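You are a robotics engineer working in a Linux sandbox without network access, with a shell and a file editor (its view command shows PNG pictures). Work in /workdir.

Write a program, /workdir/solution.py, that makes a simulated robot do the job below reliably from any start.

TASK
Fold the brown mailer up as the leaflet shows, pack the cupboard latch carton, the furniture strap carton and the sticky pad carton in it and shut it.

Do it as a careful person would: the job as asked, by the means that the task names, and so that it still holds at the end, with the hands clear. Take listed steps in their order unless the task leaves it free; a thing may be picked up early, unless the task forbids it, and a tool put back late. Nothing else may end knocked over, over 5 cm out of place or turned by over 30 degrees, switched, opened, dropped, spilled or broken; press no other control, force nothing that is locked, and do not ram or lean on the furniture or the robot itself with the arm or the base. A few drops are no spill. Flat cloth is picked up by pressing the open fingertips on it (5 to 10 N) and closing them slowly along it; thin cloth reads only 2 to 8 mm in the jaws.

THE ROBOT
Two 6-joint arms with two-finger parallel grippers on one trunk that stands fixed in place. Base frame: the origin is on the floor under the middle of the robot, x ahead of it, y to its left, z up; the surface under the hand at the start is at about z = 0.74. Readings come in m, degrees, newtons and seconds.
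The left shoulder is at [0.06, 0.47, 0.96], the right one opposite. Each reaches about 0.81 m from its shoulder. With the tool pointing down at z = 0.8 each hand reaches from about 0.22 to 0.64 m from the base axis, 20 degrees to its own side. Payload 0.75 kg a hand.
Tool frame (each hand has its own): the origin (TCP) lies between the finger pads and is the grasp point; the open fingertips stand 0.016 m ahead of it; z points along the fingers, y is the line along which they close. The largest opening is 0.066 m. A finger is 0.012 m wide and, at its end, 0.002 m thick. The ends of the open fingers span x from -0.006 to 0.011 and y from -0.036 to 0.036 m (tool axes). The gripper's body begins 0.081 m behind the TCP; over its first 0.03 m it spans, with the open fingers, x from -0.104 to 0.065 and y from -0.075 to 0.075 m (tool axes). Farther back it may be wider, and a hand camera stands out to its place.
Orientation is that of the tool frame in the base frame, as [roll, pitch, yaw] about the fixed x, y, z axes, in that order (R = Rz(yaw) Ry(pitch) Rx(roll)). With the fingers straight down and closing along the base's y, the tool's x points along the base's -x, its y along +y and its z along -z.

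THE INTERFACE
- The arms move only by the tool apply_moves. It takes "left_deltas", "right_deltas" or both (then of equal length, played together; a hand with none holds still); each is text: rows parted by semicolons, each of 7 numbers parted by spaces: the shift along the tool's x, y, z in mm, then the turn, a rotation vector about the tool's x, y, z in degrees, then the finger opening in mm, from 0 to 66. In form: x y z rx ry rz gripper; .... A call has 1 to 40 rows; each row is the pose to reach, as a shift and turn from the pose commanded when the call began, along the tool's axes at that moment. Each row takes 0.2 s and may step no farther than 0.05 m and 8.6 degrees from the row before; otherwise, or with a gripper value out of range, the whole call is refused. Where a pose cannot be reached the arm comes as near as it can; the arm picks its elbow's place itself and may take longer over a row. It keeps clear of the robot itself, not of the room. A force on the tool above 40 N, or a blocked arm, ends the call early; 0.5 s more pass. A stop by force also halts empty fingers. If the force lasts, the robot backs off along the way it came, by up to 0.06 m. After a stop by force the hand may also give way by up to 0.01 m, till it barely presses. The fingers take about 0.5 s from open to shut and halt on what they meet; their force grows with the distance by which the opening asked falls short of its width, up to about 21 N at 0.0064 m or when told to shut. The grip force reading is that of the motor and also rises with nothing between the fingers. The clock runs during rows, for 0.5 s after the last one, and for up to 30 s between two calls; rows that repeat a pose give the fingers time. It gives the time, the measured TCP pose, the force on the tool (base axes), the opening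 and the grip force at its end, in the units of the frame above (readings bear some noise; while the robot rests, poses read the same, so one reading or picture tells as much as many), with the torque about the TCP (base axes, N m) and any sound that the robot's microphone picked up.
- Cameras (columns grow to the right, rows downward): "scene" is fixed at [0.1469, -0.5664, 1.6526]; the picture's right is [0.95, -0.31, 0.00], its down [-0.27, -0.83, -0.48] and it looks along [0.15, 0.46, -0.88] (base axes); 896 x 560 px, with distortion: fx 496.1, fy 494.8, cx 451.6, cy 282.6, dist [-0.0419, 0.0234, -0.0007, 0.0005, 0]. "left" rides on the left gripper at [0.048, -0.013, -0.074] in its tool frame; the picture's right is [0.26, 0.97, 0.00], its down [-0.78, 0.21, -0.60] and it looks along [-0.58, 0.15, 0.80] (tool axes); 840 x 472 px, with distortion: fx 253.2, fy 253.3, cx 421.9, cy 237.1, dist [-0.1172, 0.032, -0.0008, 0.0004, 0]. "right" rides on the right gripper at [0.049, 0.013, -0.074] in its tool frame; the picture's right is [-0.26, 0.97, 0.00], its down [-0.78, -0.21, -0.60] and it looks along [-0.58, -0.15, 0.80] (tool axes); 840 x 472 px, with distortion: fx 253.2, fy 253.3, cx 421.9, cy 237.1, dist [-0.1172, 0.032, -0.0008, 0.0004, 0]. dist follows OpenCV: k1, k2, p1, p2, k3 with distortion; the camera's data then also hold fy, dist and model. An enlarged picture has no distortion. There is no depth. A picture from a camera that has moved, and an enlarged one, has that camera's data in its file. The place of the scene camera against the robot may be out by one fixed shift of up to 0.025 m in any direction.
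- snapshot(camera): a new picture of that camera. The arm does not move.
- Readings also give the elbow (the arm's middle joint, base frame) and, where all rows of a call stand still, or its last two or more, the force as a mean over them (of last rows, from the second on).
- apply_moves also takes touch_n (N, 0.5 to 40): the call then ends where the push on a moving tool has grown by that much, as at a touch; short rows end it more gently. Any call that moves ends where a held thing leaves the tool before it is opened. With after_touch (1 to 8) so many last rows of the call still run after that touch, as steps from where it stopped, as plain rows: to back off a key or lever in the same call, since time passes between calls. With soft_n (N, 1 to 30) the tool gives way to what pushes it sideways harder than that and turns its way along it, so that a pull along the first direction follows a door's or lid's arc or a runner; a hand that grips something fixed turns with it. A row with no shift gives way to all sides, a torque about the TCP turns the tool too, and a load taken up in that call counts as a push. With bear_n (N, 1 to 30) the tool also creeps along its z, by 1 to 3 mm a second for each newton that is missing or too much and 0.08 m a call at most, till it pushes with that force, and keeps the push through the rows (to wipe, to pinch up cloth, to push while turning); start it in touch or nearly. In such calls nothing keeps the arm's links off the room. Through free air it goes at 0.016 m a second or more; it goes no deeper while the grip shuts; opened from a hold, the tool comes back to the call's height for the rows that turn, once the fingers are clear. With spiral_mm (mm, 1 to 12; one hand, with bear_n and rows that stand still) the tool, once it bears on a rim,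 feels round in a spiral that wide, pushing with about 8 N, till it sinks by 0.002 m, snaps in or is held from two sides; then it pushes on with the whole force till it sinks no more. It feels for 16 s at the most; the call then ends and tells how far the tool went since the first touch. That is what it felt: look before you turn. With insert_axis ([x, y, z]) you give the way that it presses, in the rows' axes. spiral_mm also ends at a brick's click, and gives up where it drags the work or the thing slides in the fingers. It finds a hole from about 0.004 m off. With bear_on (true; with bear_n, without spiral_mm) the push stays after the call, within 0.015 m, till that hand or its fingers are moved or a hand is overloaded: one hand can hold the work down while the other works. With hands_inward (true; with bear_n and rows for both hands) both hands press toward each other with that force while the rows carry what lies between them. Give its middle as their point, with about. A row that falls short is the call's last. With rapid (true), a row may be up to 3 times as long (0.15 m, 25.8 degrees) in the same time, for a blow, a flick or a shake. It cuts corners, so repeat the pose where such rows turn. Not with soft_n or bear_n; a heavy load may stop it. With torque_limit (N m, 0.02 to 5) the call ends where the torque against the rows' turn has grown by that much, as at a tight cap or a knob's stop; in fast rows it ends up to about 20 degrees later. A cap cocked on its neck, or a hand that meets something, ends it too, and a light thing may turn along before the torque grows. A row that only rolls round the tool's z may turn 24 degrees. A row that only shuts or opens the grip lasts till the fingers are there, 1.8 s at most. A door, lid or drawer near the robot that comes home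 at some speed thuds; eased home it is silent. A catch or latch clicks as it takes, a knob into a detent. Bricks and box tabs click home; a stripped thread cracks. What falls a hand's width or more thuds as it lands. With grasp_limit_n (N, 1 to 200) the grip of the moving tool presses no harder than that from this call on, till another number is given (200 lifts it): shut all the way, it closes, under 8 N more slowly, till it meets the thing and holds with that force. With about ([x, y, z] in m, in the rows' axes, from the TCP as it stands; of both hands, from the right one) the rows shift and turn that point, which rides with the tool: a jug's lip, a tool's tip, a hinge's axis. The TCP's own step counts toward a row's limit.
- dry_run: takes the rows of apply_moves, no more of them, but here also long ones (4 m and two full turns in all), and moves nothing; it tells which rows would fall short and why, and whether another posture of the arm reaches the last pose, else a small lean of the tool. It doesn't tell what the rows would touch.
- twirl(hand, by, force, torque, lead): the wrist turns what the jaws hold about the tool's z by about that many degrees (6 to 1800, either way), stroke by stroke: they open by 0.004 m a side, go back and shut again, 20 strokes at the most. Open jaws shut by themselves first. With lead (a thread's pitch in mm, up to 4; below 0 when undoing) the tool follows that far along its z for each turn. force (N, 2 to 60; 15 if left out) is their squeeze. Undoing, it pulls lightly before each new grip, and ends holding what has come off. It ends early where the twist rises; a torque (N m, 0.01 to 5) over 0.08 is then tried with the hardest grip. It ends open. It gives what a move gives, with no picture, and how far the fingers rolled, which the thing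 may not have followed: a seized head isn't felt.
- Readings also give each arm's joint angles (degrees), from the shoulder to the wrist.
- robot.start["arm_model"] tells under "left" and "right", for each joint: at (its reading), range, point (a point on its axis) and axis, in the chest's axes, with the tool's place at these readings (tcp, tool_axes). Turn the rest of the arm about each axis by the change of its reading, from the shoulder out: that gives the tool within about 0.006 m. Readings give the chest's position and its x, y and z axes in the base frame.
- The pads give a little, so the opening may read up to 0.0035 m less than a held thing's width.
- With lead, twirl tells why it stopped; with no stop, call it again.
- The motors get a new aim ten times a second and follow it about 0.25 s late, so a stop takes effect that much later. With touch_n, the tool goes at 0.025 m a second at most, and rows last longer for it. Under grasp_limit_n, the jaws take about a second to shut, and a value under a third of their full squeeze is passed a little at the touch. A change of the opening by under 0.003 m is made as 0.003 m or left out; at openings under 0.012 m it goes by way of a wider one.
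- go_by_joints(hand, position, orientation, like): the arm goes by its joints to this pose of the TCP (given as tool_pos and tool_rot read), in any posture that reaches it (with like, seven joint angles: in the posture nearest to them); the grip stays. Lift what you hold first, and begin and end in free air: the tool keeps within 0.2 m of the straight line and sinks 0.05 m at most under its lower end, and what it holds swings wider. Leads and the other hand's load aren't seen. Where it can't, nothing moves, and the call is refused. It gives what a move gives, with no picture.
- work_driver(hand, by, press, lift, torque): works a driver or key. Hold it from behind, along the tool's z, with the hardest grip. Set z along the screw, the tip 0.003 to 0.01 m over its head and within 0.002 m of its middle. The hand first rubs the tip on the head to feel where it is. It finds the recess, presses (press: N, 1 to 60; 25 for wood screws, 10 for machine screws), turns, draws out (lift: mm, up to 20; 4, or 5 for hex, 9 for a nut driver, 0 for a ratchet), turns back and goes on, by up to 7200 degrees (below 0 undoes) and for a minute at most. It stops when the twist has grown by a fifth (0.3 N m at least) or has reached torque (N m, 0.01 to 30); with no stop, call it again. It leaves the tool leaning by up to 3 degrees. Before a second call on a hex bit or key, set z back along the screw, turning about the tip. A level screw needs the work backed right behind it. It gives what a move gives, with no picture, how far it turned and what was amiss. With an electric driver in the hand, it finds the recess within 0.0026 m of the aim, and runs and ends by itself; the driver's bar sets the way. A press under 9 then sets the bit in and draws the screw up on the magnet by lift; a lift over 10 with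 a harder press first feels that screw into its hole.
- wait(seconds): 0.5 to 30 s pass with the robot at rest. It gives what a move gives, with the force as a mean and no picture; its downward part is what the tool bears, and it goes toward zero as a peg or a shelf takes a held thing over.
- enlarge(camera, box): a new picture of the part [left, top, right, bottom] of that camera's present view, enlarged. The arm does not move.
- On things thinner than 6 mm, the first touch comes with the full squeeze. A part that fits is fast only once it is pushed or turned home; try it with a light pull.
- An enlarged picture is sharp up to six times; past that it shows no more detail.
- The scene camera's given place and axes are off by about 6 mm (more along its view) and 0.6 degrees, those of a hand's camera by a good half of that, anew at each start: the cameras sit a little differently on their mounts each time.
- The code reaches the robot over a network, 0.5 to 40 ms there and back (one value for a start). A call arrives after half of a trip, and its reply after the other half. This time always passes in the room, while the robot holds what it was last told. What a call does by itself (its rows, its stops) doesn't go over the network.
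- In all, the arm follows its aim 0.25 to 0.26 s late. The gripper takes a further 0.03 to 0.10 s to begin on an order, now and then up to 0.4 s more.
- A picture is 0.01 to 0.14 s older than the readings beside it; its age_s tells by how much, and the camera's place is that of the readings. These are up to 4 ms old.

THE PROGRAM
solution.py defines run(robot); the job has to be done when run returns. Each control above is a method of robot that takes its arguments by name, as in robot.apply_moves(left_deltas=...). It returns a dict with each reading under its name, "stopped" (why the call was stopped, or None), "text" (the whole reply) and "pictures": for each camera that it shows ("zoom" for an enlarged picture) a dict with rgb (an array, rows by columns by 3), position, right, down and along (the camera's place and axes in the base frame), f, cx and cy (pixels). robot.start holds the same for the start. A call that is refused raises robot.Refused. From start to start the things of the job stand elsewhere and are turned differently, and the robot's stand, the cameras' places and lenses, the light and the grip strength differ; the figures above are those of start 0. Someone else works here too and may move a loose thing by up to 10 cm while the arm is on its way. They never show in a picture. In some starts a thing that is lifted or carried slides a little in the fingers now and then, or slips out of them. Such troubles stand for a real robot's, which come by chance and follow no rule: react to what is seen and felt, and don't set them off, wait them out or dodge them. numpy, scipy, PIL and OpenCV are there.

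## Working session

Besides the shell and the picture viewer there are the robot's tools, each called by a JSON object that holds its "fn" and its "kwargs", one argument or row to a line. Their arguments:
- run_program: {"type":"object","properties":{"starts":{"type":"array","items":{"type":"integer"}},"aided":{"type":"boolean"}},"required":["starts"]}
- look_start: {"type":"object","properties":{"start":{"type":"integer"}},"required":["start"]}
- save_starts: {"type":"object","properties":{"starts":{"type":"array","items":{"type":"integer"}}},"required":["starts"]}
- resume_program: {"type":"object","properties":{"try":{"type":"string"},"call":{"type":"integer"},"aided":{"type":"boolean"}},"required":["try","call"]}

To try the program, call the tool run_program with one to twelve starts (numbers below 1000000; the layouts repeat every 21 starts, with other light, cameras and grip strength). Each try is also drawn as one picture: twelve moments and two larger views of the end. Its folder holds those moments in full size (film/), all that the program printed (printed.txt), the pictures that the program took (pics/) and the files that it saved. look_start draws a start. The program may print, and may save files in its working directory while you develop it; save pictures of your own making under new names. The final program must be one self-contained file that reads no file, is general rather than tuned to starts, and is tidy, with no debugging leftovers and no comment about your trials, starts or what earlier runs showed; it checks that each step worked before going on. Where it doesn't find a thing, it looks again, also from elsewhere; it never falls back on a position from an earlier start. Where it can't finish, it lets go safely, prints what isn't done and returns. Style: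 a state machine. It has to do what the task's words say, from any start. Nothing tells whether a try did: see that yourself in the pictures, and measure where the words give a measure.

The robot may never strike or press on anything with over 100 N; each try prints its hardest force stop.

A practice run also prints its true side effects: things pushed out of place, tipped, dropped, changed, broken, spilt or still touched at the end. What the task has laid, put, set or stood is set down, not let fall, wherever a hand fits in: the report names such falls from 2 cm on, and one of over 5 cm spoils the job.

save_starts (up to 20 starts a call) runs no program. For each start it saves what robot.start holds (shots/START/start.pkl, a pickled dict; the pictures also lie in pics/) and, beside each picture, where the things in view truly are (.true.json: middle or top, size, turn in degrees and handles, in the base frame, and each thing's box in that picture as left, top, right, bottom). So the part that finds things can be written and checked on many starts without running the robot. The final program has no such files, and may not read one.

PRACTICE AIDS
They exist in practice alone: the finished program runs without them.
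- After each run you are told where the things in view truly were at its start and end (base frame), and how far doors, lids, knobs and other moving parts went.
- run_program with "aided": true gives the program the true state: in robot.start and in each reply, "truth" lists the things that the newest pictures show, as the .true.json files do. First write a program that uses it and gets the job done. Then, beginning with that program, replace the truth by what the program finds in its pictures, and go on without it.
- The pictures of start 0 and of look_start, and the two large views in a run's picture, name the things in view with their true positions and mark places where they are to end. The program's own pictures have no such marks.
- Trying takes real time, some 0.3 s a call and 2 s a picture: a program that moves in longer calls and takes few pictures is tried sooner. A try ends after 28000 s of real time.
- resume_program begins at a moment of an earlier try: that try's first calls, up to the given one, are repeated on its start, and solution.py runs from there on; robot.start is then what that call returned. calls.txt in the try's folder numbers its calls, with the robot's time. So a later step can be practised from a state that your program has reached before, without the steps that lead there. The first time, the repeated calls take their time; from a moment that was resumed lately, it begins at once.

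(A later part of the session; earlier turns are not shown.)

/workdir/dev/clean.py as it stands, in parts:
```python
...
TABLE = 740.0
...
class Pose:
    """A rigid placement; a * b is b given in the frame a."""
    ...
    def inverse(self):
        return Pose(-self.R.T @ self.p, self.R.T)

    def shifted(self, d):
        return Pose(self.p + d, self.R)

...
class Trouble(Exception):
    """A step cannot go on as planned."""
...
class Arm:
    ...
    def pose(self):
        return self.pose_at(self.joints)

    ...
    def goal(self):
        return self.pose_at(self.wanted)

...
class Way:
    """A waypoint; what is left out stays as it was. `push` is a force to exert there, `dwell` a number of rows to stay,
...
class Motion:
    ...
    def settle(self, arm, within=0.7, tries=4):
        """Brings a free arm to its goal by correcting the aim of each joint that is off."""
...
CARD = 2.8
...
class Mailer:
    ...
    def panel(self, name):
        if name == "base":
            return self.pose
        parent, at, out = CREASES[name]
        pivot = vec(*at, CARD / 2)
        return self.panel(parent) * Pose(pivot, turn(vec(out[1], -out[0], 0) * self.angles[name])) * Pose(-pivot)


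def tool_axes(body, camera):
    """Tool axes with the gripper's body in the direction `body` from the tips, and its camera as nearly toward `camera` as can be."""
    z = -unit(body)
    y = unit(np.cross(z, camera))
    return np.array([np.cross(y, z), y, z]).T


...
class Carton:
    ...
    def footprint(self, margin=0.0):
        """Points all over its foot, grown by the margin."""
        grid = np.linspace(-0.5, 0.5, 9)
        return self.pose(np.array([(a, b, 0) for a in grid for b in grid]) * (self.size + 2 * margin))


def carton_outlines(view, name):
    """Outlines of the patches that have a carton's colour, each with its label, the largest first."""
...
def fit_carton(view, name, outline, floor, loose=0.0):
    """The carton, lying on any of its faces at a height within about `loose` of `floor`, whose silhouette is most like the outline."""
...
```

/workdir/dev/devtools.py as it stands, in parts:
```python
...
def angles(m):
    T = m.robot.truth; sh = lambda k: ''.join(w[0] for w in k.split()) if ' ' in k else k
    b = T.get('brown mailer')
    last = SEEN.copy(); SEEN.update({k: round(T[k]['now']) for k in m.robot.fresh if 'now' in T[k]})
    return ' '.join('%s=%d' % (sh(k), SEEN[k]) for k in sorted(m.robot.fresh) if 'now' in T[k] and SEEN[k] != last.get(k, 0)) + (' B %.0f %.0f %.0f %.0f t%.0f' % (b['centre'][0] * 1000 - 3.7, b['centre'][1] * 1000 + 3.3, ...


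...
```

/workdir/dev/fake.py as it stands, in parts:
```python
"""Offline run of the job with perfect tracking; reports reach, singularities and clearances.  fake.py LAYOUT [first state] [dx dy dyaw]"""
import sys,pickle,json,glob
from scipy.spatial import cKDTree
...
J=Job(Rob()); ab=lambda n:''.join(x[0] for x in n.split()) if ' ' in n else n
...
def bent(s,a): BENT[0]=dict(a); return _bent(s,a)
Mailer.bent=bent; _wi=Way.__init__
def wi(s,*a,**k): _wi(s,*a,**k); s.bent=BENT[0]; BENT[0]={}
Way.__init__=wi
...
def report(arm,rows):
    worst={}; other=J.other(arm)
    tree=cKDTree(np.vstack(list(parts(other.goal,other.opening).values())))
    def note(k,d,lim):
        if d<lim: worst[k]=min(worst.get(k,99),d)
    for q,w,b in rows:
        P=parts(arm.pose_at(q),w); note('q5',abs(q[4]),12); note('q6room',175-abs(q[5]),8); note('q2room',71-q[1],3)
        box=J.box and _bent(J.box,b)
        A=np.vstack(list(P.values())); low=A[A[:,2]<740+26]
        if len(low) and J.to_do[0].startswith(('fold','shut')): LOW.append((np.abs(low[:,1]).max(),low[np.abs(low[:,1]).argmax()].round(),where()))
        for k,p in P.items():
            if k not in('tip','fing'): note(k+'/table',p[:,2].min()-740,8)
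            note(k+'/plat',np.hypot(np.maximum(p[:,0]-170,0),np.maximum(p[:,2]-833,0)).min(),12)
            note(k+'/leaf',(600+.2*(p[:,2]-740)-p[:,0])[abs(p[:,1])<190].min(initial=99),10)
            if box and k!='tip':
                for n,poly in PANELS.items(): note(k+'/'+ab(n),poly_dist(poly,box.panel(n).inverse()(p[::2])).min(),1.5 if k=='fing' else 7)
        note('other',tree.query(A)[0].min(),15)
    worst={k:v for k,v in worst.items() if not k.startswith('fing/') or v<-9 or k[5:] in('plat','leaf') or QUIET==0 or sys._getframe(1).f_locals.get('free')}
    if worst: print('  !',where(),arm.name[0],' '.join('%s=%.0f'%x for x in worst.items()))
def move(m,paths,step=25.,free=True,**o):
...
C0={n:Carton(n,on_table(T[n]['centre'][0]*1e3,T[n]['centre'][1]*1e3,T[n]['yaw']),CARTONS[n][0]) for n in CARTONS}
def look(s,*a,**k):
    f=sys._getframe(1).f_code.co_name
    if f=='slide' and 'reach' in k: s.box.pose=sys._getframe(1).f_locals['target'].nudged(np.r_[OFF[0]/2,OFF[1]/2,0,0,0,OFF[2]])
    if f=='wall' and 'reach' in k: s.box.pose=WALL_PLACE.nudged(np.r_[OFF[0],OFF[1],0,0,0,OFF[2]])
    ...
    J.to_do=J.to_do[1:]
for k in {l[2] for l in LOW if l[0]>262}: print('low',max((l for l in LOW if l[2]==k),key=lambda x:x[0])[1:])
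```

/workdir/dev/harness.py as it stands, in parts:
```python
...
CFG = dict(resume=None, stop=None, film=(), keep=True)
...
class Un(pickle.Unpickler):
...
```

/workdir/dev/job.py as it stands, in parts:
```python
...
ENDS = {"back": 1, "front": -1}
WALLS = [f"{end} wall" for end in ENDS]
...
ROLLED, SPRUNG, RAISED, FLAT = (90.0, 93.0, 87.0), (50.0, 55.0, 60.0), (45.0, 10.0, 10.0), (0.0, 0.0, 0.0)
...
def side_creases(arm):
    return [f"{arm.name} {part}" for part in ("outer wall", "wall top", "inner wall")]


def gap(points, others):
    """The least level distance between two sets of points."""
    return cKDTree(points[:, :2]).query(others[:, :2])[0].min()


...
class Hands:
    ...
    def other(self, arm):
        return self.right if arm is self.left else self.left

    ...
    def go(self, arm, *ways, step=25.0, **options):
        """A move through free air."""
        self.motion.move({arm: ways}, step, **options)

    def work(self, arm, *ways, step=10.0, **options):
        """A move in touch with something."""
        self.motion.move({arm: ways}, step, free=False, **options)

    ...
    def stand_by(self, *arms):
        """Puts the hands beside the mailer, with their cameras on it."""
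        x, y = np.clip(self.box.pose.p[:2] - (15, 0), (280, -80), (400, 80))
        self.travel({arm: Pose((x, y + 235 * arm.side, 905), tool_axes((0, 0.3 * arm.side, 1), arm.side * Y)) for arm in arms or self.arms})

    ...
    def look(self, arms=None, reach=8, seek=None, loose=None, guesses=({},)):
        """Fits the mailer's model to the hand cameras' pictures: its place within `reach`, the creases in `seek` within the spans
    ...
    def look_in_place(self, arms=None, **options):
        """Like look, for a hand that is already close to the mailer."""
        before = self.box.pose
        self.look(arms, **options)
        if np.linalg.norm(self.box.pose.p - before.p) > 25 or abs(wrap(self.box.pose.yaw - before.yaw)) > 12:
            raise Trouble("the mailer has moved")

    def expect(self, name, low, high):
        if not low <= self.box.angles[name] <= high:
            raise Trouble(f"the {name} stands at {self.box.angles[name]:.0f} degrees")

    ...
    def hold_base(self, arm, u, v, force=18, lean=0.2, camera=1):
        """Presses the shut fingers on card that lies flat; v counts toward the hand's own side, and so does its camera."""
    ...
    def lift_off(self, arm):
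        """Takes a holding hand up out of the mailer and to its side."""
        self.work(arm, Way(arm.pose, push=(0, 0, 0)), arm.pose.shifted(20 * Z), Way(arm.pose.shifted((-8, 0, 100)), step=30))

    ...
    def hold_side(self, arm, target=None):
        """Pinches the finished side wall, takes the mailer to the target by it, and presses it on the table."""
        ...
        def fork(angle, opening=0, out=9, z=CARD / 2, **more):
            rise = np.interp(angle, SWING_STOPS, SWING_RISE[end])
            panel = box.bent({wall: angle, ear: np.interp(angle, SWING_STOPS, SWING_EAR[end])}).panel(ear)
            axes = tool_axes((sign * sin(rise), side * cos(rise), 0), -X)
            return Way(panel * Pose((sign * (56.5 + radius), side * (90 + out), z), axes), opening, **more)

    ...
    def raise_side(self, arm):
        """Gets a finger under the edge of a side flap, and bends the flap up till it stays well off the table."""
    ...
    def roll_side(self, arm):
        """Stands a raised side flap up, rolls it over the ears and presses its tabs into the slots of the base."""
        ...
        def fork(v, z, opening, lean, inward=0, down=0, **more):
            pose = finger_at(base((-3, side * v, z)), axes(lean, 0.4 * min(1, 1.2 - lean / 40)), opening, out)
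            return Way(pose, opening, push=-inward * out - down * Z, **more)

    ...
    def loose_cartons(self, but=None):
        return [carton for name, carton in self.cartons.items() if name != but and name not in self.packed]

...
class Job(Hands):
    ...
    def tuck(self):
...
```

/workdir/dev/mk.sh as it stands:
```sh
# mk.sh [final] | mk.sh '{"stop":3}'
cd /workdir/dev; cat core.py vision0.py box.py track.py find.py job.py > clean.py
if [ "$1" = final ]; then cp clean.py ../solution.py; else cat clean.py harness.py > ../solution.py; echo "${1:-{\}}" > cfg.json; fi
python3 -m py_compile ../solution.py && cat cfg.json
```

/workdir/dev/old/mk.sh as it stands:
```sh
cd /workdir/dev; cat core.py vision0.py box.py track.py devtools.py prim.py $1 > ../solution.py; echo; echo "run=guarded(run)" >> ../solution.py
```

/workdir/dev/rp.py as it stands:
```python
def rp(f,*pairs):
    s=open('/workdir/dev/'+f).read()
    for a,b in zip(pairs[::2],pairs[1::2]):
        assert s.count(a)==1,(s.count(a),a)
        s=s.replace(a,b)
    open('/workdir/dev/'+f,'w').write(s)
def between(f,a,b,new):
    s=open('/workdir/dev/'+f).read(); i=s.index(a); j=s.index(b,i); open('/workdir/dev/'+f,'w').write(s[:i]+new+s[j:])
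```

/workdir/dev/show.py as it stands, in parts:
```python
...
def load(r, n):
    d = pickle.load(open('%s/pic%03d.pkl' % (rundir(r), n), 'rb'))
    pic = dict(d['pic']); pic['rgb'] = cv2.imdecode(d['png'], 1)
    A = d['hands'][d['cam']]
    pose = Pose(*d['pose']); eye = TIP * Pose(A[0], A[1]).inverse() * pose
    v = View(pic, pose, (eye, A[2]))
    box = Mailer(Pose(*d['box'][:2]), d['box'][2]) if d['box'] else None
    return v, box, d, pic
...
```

```bash
cd /workdir/dev; cat > /tmp/e1.py <<'EOF'
from rp import *
between('job.py','    def hold_ears(self, arm):','    def hold_side(','''    def press_ears(self, arm, ends):
        """Stands the fingertips on ears of the hand's side and takes them inward and down, which draws their walls upright."""
        side, walls = arm.side, [f"{end} wall" for end in ends]

        def on(share, up=0, **more):
            box = self.box.bent({wall: (1 - share) * self.box.angles[wall] + 90 * share for wall in walls})
            tips = np.array([box.panel(f"{arm.name} {end} ear")((113.5 * ENDS[end], 131 * side, CARD / 2)) for end in ends])
            opening = np.clip(np.linalg.norm(tips[0] - tips[-1]) + 3 * share - 1.7, 0, 66) * (len(ends) - 1)
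            return Way(Pose(tips.mean(0) + up * Z, box.pose.R @ tool_axes((0, 0.3 * side, 1), -side * Y)), opening, **more)

        self.go(arm, on(0, 35), on(0, 10, dwell=2))
        self.motion.settle(arm)
        self.work(arm, on(0), Way(push=-4.5 * len(ends) * Z, dwell=1), step=3)
        if arm.pose.p[2] < arm.goal.p[2] - 6:
            raise Trouble(f"the {arm.name} hand has missed the ears")
        self.work(arm, *[on(share, dwell=1) for share in (0.25, 0.5, 0.75, 1)], step=2)

    def hold_ears(self, arm):
        """Holds the mailer down and its front and back walls upright, by both ears of the hand's side."""
        hover = self.box.pose * Pose((0, 88 * arm.side, 128), tool_axes((0, 0.3 * arm.side, 1), -arm.side * Y))
        creases = dict(seek=dict.fromkeys(WALLS, 24), loose={f"{arm.name} {end} ear": 4 for end in ENDS})
        self.go(arm, Way(hover.shifted((-15, 130 * arm.side, 20)), roomy=True), Way(hover, 66), step=35)
        self.look_in_place(**creases)
        for end in ENDS:
            if self.box.angles[f"{end} wall"] < 71:
                self.press_ears(arm, [end])
                self.work(arm, Way(arm.pose, push=(0, 0, 0)), arm.pose.shifted(30 * Z), step=5)
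                self.go(arm, Way(hover, 66))
                self.look_in_place(**creases)
        self.press_ears(arm, ENDS)
        self.work(arm, Way(push=-18 * Z))
        self.box.angles.update(dict.fromkeys(WALLS, 84.0))
        self.look_in_place(**creases)
        for wall in WALLS:
            self.expect(wall, 80, 97)
        lacking = 180 - sum(self.box.angles[wall] for wall in WALLS)
        if abs(lacking) > 3:
            self.work(arm, Way(arm.goal.shifted(-0.36 * lacking * Z), arm.opening - lacking, dwell=2))
        self.box.angles.update(dict.fromkeys(WALLS, 90.0))

''')
rp('job.py','''        self.work(arm, fork(90, 21, 0, -5, dwell=1), step=3)
        if self.motion.clicks < clicks + 2:
''','''        self.work(arm, fork(90, 21, 0, -5, dwell=1), step=3)
        if first and self.motion.clicks < clicks + 2:
            self.work(arm, fork(90, 21, 0, -10, 0, 8, dwell=1), step=3)
        if self.motion.clicks < clicks + 2:
''','def roll_side(self, arm):','def roll_side(self, arm, first):')
between('job.py','    def side(self, arm):','    def tuck(self):','''    def side(self, arm, first):
        holder, creases, clicks = self.other(arm), side_creases(arm), self.motion.clicks
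        if first:
            self.hold_ears(holder)
        else:
            self.hold_base(holder, -17, 40, lean=0.21, camera=-1)
        if self.box.angles[creases[0]] < 12:
            self.raise_side(arm)
        self.roll_side(arm, first)
        self.stand_by(arm)
        self.lift_off(holder)
        self.stand_by(holder)
        if self.motion.clicks < clicks + 2:
            self.look(seek={creases[0]: 36} | dict.fromkeys(WALLS, 18 * first), loose=dict.fromkeys(creases, 4),
                      guesses=[dict(zip(creases, angles)) for angles in (ROLLED, SPRUNG, RAISED, FLAT)])
            for name, angle in zip(creases, ROLLED):
                self.expect(name, angle - 12, angle + 12)
            if not self.failures:
                raise Trouble(f"the tabs of the {arm.name} side have not clicked")
        self.box.angles.update(zip(creases + WALLS, ROLLED + (90.0, 90.0)))
        self.look()

''')
rp('job.py','(self.side, self.right),','(self.side, self.right, True),','(self.side, self.left),','(self.side, self.left, False),',
'SLIDE_SPOTS = [(0, 190), (35, 190), (190, 110), (90, 115), (150, 60)]','SLIDE_SPOTS = [(0, 190), (35, 190), (0, 135), (190, 110), (90, 115), (150, 60)]',
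'''        for _ in range(6):
            start = self.box.pose
''','''        cartons = np.vstack([carton.footprint() for carton in self.loose_cartons()])
        riding = self.box.pose.inverse()(cartons)
        for _ in range(6):
            start = self.box.pose
''',
'SLIDE_SPOTS[:2] if','SLIDE_SPOTS[:3] if',
'''for pose in path] for u, v in spots]
''','''for pose in path] for u, v in spots
                           if gap(start([(u, v * arm.side, 0)]), np.vstack([cartons, start(riding)])) > 25]
''',
'''[Way(track[0].shifted(8 * Z), 0, step=25), Way(track[0], step=4), Way(push=-12 * Z)]''','''[Way(track[0].shifted(26 * Z), 0, step=25), Way(track[0], step=5), Way(push=-12 * Z)]''')
EOF
python3 /tmp/e1.py; sed -i 's/^def look(s,\*a,\*\*k):/S["card_hue"]=lambda *a:None\ndef look(s,*a,**k):/' fake.py; python3 show.py 060_start6 13n 14n; grep -n "blocked\|def parking_place" job.py
```

```text
75:        blocked = any((np.abs(other.pose.inverse()(tips)[:, :2]) < other.size[:2] / 2 + 2).all(1).any() for other in others)
76:        cost = 100 * blocked + abs(lean) + 3 * abs(tilt) + 30 * abs(along) + 4 * (opening < width + 10) + abs(q[5]) / 100
612:    def parking_place(self, arm, carton):Traceback (most recent call last):
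  File "/tmp/e1.py", line 1, in <module>
    from rp import *
ModuleNotFoundError: No module named 'rp'
```

View /workdir/v/a.png

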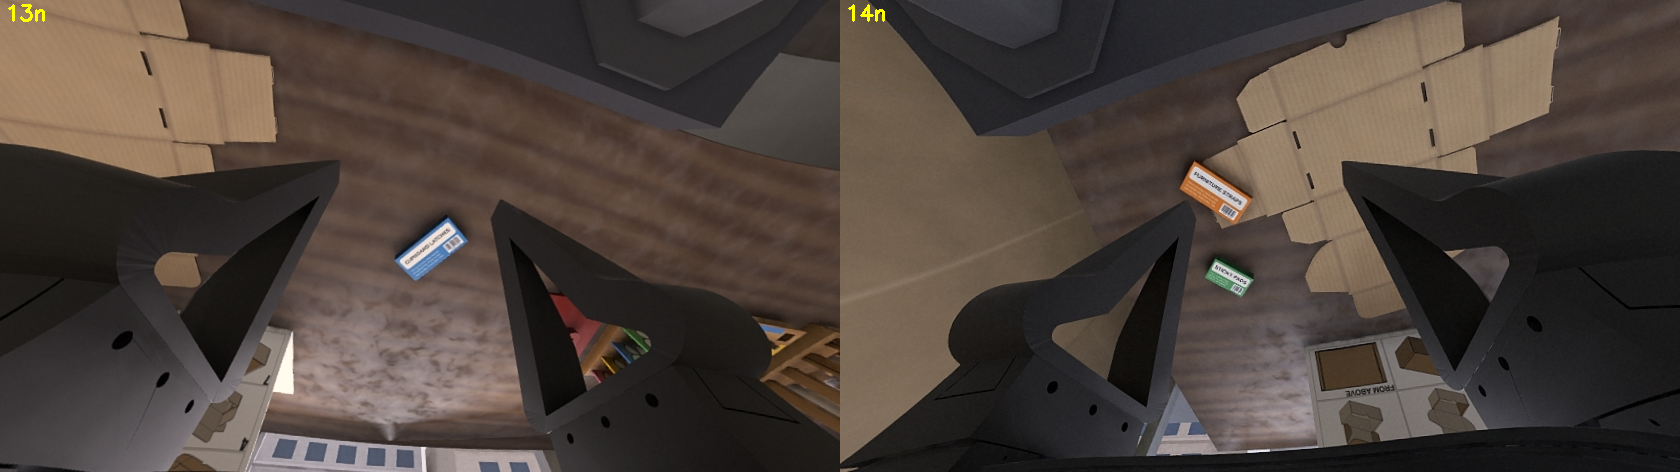

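```bash
cd /workdir/dev; PYTHONPATH=. python3 /tmp/e1.py; cat > /tmp/g.py <<'EOF'
from show import *
v,box,d,pic=load('060_start6',14)
im=np.ascontiguousarray(pic['rgb'][240:320,340:440,::-1]); im=cv2.resize(im,None,fx=6,fy=6,interpolation=cv2.INTER_NEAREST)
for o in carton_outlines(v,'sticky pad carton'):
    cv2.polylines(im,[np.int32((o-(340,240)+.5)*6)],True,(0,0,255),1); c=fit_carton(v,'sticky pad carton',o,TABLE); print(c.size,c.misfit)
cv2.imwrite('/workdir/v/a.png',im)
EOF
PYTHONPATH=. python3 /tmp/g.py; for n in 6 12 16; do python3 fake.py $n 9 2>&1 | grep -v "^==" | cut -c1-150; done
```

```text
  sights 10
  parked clc [428. 332.] -> [425. 345.] True
  ! slide:24<clear_table:11 l other=3
  sights 12
  ! swing_wall:32<wall:9 l dummy/table=7
  ! swing_wall:49<wall:9 l dummy/table=7
  ! swing_wall:50<wall:9 l dummy/table=7
  ! fold_ear:15<ears:6 l rail/lfe=6
  ! fold_ear:16<ears:6 l rail/lfe=4
  ! fold_ear:17<ears:6 l rail/lfe=7
  ! fold_ear:14<ears:6 l dummy/llw=2
  ! fold_ear:15<ears:6 l dummy/llw=2
  ! fold_ear:16<ears:6 l rail/lbe=6 dummy/llw=2
  ! fold_ear:15<ears:6 r rail/rfe=3
  ! fold_ear:16<ears:6 r rail/rfe=4
  ! fold_ear:17<ears:6 r rail/rfe=6
  ! fold_ear:14<ears:6 r dummy/rlw=2
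  ! fold_ear:15<ears:6 r dummy/rlw=-0 rail/rbe=5
  ! fold_ear:16<ears:6 r rail/rbe=5 dummy/rlw=2
  ! fold_ear:17<ears:6 r dummy/rlw=5
  ! press_ears:10<hold_ears:12 l rail/llw=6
  ! press_ears:12<hold_ears:12 l rail/llw=4
  ! press_ears:15<hold_ears:12 l rail/llw=-1
  ! hold_ears:13<side:3 l rail/llw=3
  ! hold_ears:20<side:3 l rail/llw=0
  ! roll_side:27<side:8 r rail/riw=-1
  ! roll_side:29<side:8 r dummy/lid=2 dummy/tf=2 dummy/rlw=2
  ! roll_side:30<side:8 r dummy/rlw=2 dummy/lid=2 dummy/tf=5
  ! roll_side:31<side:8 r dummy/rlw=2 dummy/lid=2 dummy/tf=6
  ! roll_side:33<side:8 r dummy/rlw=2 dummy/lid=2 dummy/tf=6
  ! roll_side:35<side:8 r dummy/rlw=2 dummy/lid=2 dummy/tf=6
  ! roll_side:36<side:8 r dummy/rlw=2 dummy/lid=2 dummy/tf=2
  ! lift_off:2<side:10 l rail/llw=4
FAILED Trouble('the tabs of the right side have not clicked') [('side', 18)]
low (array([358., 278., 764.]), 'swing_wall:41<wall:9')
low (array([ 299., -298.,  765.]), 'fold_ear:12<ears:6')
low (array([342., 279., 766.]), 'swing_wall:46<wall:9')
low (array([346., 288., 766.]), 'swing_wall:49<wall:9')
low (array([346., 288., 766.]), 'swing_wall:32<wall:9')
low (array([346., 288., 766.]), 'swing_wall:50<wall:9')
low (array([324., 294., 765.]), 'fold_ear:14<ears:6')
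  sights 10
  parked clc [290. 308.] -> [290. 345.] True
  parked fsc [ 458. -244.] -> [ 455. -343.] True
  sights 12
  ! swing_wall:32<wall:9 l dummy/table=7
  ! swing_wall:49<wall:9 l dummy/table=7
  ! swing_wall:50<wall:9 l dummy/table=7
  ! fold_ear:15<ears:6 l rail/lfe=6
  ! fold_ear:16<ears:6 l rail/lfe=4
  ! fold_ear:17<ears:6 l rail/lfe=7
  ! fold_ear:14<ears:6 l dummy/llw=2
  ! fold_ear:15<ears:6 l dummy/llw=2
  ! fold_ear:16<ears:6 l rail/lbe=6 dummy/llw=2
  ! fold_ear:15<ears:6 r rail/rfe=3
  ! fold_ear:16<ears:6 r rail/rfe=4
  ! fold_ear:17<ears:6 r rail/rfe=6
  ! fold_ear:14<ears:6 r dummy/rlw=2
  ! fold_ear:15<ears:6 r dummy/rlw=-0 rail/rbe=5
  ! fold_ear:16<ears:6 r rail/rbe=5 dummy/rlw=2
  ! fold_ear:17<ears:6 r dummy/rlw=5
  ! press_ears:10<hold_ears:12 l rail/llw=6
  ! press_ears:12<hold_ears:12 l rail/llw=4
  ! press_ears:15<hold_ears:12 l rail/llw=-1
  ! hold_ears:13<side:3 l rail/llw=3
  ! hold_ears:20<side:3 l rail/llw=0
  ! roll_side:27<side:8 r rail/riw=-1
  ! roll_side:29<side:8 r dummy/lid=2 dummy/tf=2 dummy/rlw=2
  ! roll_side:30<side:8 r dummy/rlw=2 dummy/lid=2 dummy/tf=5
  ! roll_side:31<side:8 r dummy/rlw=2 dummy/lid=2 dummy/tf=6
  ! roll_side:33<side:8 r dummy/rlw=2 dummy/lid=2 dummy/tf=6
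  ! roll_side:35<side:8 r dummy/rlw=2 dummy/lid=2 dummy/tf=6
  ! roll_side:36<side:8 r dummy/rlw=2 dummy/lid=2 dummy/tf=2
  ! lift_off:2<side:10 l rail/llw=4
FAILED Trouble('the tabs of the right side have not clicked') [('side', 18)]
low (array([ 299., -298.,  765.]), 'fold_ear:12<ears:6')
low (array([342., 279., 766.]), 'swing_wall:46<wall:9')
low (array([346., 288., 766.]), 'swing_wall:50<wall:9')
low (array([346., 288., 766.]), 'swing_wall:49<wall:9')
low (array([346., 288., 766.]), 'swing_wall:32<wall:9')
low (array([324., 294., 765.]), 'fold_ear:14<ears:6')
low (array([358., 278., 764.]), 'swing_wall:41<wall:9')
  sights 10
  parked clc [433. 357.] -> [440. 345.] True
  parked spc [ 514. -292.] -> [ 515. -341.] True
  sights 12
  ! swing_wall:32<wall:9 l dummy/table=7
  ! swing_wall:49<wall:9 l dummy/table=7
  ! swing_wall:50<wall:9 l dummy/table=7
  ! fold_ear:15<ears:6 l rail/lfe=6
  ! fold_ear:16<ears:6 l rail/lfe=4
  ! fold_ear:17<ears:6 l rail/lfe=7
  ! fold_ear:14<ears:6 l dummy/llw=2
  ! fold_ear:15<ears:6 l dummy/llw=2
  ! fold_ear:16<ears:6 l rail/lbe=6 dummy/llw=2
  ! fold_ear:15<ears:6 r rail/rfe=3
  ! fold_ear:16<ears:6 r rail/rfe=4
  ! fold_ear:17<ears:6 r rail/rfe=6
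  ! fold_ear:14<ears:6 r dummy/rlw=2
  ! fold_ear:15<ears:6 r dummy/rlw=-0 rail/rbe=5
  ! fold_ear:16<ears:6 r rail/rbe=5 dummy/rlw=2
  ! fold_ear:17<ears:6 r dummy/rlw=5
  ! press_ears:10<hold_ears:12 l rail/llw=6
  ! press_ears:12<hold_ears:12 l rail/llw=4
  ! press_ears:15<hold_ears:12 l rail/llw=-1
  ! hold_ears:13<side:3 l rail/llw=3
  ! hold_ears:20<side:3 l rail/llw=0
  ! roll_side:27<side:8 r rail/riw=-1
  ! roll_side:29<side:8 r dummy/lid=2 dummy/tf=2 dummy/rlw=2
  ! roll_side:30<side:8 r dummy/rlw=2 dummy/lid=2 dummy/tf=5
  ! roll_side:31<side:8 r dummy/rlw=2 dummy/lid=2 dummy/tf=6
  ! roll_side:33<side:8 r dummy/rlw=2 dummy/lid=2 dummy/tf=6
  ! roll_side:35<side:8 r dummy/rlw=2 dummy/lid=2 dummy/tf=6
  ! roll_side:36<side:8 r dummy/rlw=2 dummy/lid=2 dummy/tf=2
  ! lift_off:2<side:10 l rail/llw=4
FAILED Trouble('the tabs of the right side have not clicked') [('side', 18)]
low (array([346., 288., 766.]), 'swing_wall:50<wall:9')
low (array([346., 288., 766.]), 'swing_wall:49<wall:9')
low (array([324., 294., 765.]), 'fold_ear:14<ears:6')
low (array([342., 279., 766.]), 'swing_wall:46<wall:9')
low (array([ 299., -298.,  765.]), 'fold_ear:12<ears:6')
low (array([358., 278., 764.]), 'swing_wall:41<wall:9')
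low (array([346., 288., 766.]), 'swing_wall:32<wall:9')Traceback (most recent call last):
  File "/tmp/g.py", line 1, in <module>
    from show import *
  File "/workdir/dev/show.py", line 3, in <module>
    exec(src)
    ~~~~^^^^^
  File "<string>", line 6, in <module>
ModuleNotFoundError: No module named 'cv2'
```

View /workdir/v/a.png

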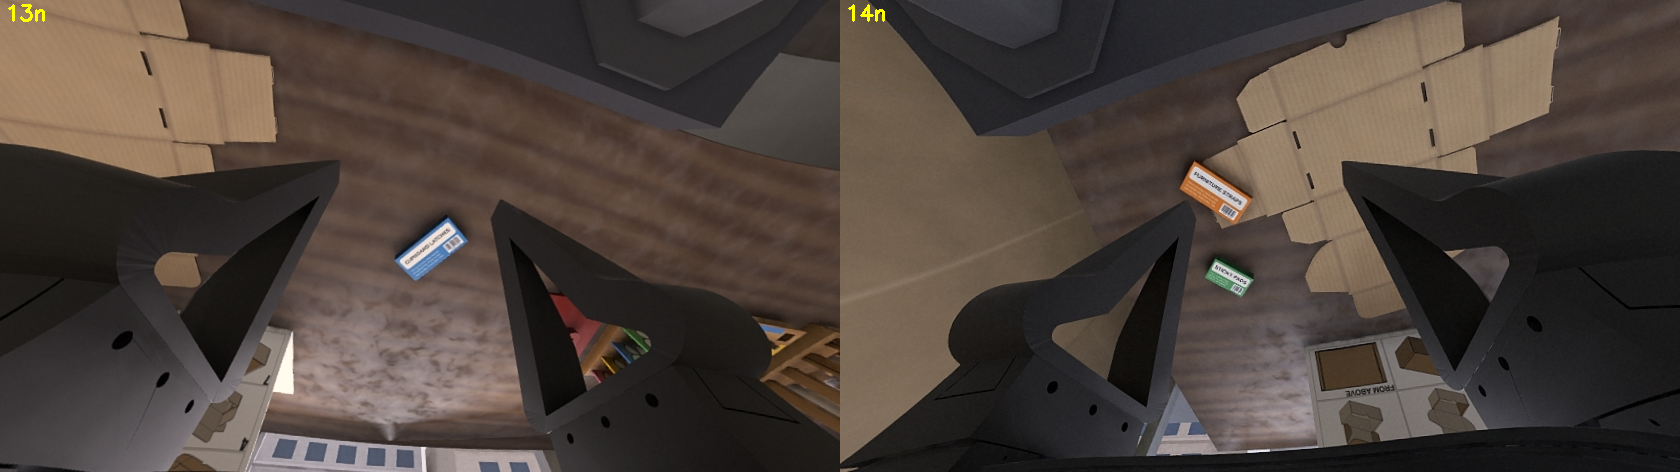

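```bash
cd /workdir/dev; cp /tmp/g.py g.py; python3 g.py; cat > e.py <<'EOF'
from rp import *
rp('harness.py',"""        u = Un(open(CFG['resume'], 'rb')); u.robot = robot; d = u.load(); robot.n = d.pop('n')
""","""        def ld(f): u = Un(open(f, 'rb')); u.robot = robot; return u.load()
        import glob
        d = min((ld(f) for g in CFG['resume'].split() for f in glob.glob('/workdir/runs/%s*.pkl' % g)), key=lambda d: sum(abs(A.joints - d['motion'].arms[k].joints).max() for k, A in J.motion.arms.items())); robot.n = d.pop('n')
""")
EOF
python3 e.py; sed -i 's/^    if worst: print/    if worst and where().split(":")[0] in os.environ.get("W",""): print/; s/^import sys,pickle/import os,sys,pickle/; s/^for k in {l\[2\]/for k in () and {l[2]/; s/^    BENT\[0\]={}$/    BENT[0]={}; m.clicks+=where().startswith("roll_side:3")/' fake.py; sh mk.sh '{"resume":"060_start5/ck07_273 060_start2/ck07_226","stop":10,"tries":3,"film":["press_ears","hold_ears"]}'
```

```text
[70. 16. 42.] 2.802056567385227
{"resume":"060_start5/ck07_273 060_start2/ck07_226","stop":10,"tries":3,"film":["press_ears","hold_ears"]}
```

View /workdir/v/a.png

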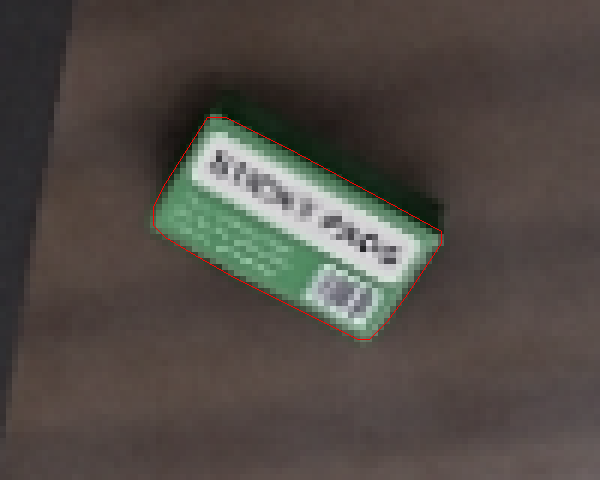

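{"fn": "resume_program", "kwargs": {
  "try": "060_start5",
  "call": 273,
  "aided": true
}}

```text
start 5: the program ran to its end; ended at 922 s after 255 calls; force stops 0; side effects: none; picture: runs/061_start5/film.png
truly, at the start (base frame, m): brown mailer middle [0.313, 0.041, 0.741], turned -128.0 degrees; cupboard latch carton middle [0.341, 0.345, 0.748], turned -118.0 degrees; brown mailer inside top [0.316, 0.039, 0.743], turned -128.0 degrees; furniture strap carton middle [0.295, -0.305, 0.748], turned 155.0 degrees; sticky pad carton middle [0.515, -0.247, 0.748], turned -71.0 degrees; brown mailer right lid wing middle [0.388, -0.155, 0.741], turned to 0.0 degrees (shut 90.0, open 0.0); brown mailer tuck flap middle [0.522, -0.123, 0.741], turned to -0.0 degrees (shut 90.0, open 0.0); brown mailer lid middle [0.455, -0.07, 0.741], turned to -0.0 degrees (shut 90.0, open 0.0); brown mailer right back ear middle [0.312, -0.105, 0.741], turned to 0.0 degrees (shut 90.0, open 0.0); brown mailer front wall middle [0.242, 0.097, 0.741], turned to 0.0 degrees (shut 90.0, open 0.0); brown mailer back wall middle [0.385, -0.015, 0.741], turned to -0.0 degrees (shut 90.0, open 0.0); brown mailer left front ear middle [0.314, 0.187, 0.741], turned to -0.0 degrees (shut 90.0, open 0.0); brown mailer right front ear middle [0.171, 0.006, 0.741], turned to -0.0 degrees (shut 90.0, open 0.0); brown mailer left outer wall middle [0.392, 0.142, 0.741], turned to -0.0 degrees (shut 90.0, open 0.0); brown mailer right outer wall middle [0.234, -0.059, 0.741], turned to -0.0 degrees (shut 90.0, open 0.0); brown mailer right wall top middle [0.21, -0.089, 0.741], turned to 0.0 degrees (shut 90.0, open 0.0)
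truly, at the end (base frame, m): brown mailer middle [0.331, 0.003, 0.741], turned -90.0 degrees; cupboard latch carton middle [0.343, 0.347, 0.748], turned 180.0 degrees; furniture strap carton middle [0.297, -0.343, 0.748], turned -179.0 degrees; sticky pad carton middle [0.509, -0.34, 0.748], turned 0.0 degrees; brown mailer left wall top middle [0.33, 0.141, 0.798], turned to 37.9 degrees (shut 90.0, open 0.0); brown mailer left inner wall middle [0.33, 0.109, 0.813], turned to 71.2 degrees (shut 90.0, open 0.0); brown mailer left lid wing middle [0.424, 0.111, 0.853], turned to -1.4 degrees (shut 90.0, open 0.0); brown mailer right lid wing middle [0.425, -0.104, 0.854], turned to 0.0 degrees (shut 90.0, open 0.0); brown mailer right wall top middle [0.331, -0.087, 0.811], turned to 90.2 degrees (shut 90.0, open 0.0); brown mailer left outer wall middle [0.33, 0.119, 0.768], turned to 49.8 degrees (shut 90.0, open 0.0); brown mailer left front ear middle [0.299, 0.092, 0.775], turned to 90.4 degrees (shut 90.0, open 0.0); brown mailer right outer wall middle [0.331, -0.091, 0.776], turned to 89.6 degrees (shut 90.0, open 0.0); brown mailer right front ear middle [0.3, -0.087, 0.775], turned to 89.5 degrees (shut 90.0, open 0.0); brown mailer left back ear middle [0.363, 0.092, 0.776], turned to 92.2 degrees (shut 90.0, open 0.0); brown mailer right inner wall middle [0.331, -0.084, 0.777], turned to 89.2 degrees (shut 90.0, open 0.0); brown mailer right back ear middle [0.364, -0.087, 0.776], turned to 89.5 degrees (shut 90.0, open 0.0)
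truly, parts that move: brown mailer right lid wing turns from 90 (shut) to 0 (open) degrees: 0 at the start, 0 to 0 on the way, 0 at the end; brown mailer tuck flap turns from 90 (shut) to 0 (open) degrees: -0 at the start, -0 to 131.7 on the way, 90.9 at the end; brown mailer lid turns from 90 (shut) to 0 (open) degrees: -0 at the start, -79.2 to 0.3 on the way, -35.2 at the end; brown mailer right back ear turns from 90 (shut) to 0 (open) degrees: 0 at the start, -11.2 to 172 on the way, 89.5 at the end; brown mailer front wall turns from 90 (shut) to 0 (open) degrees: 0 at the start, 0 to 146.6 on the way, 90 at the end; brown mailer back wall turns from 90 (shut) to 0 (open) degrees: -0 at the start, -0 to 143.7 on the way, 87.5 at the end; brown mailer left front ear turns from 90 (shut) to 0 (open) degrees: -0 at the start, -51.8 to 172 on the way, 90.4 at the end; brown mailer right front ear turns from 90 (shut) to 0 (open) degrees: -0 at the start, -16.7 to 172 on the way, 89.5 at the end
fold the left side: the left wall top stands at 51 degrees
fold the left side: the left outer wall stands at 56 degrees
fold the tuck flap: row 6 steps farther than a row can; nothing moved
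letting go: row 1 steps farther than a row can; nothing moved
letting go: row 1 steps farther than a row can; nothing moved
fold the tuck flap: row 6 steps farther than a row can; nothing moved
letting go: row 1 steps farther than a row can; nothing moved
letting go: row 1 steps farther than a row can; nothing moved
fold the tuck flap: row 6 steps farther than a row can; nothing moved
letting go: row 1 steps farther than a row can; nothing moved
letting go: row 1 steps farther than a row can; nothing moved
not done: fold the tuck flap; fold the left wing; fold the right wing; pack the cupboard latch carton; pack the furniture strap carton; pack the sticky pad carton; shut the lid
```

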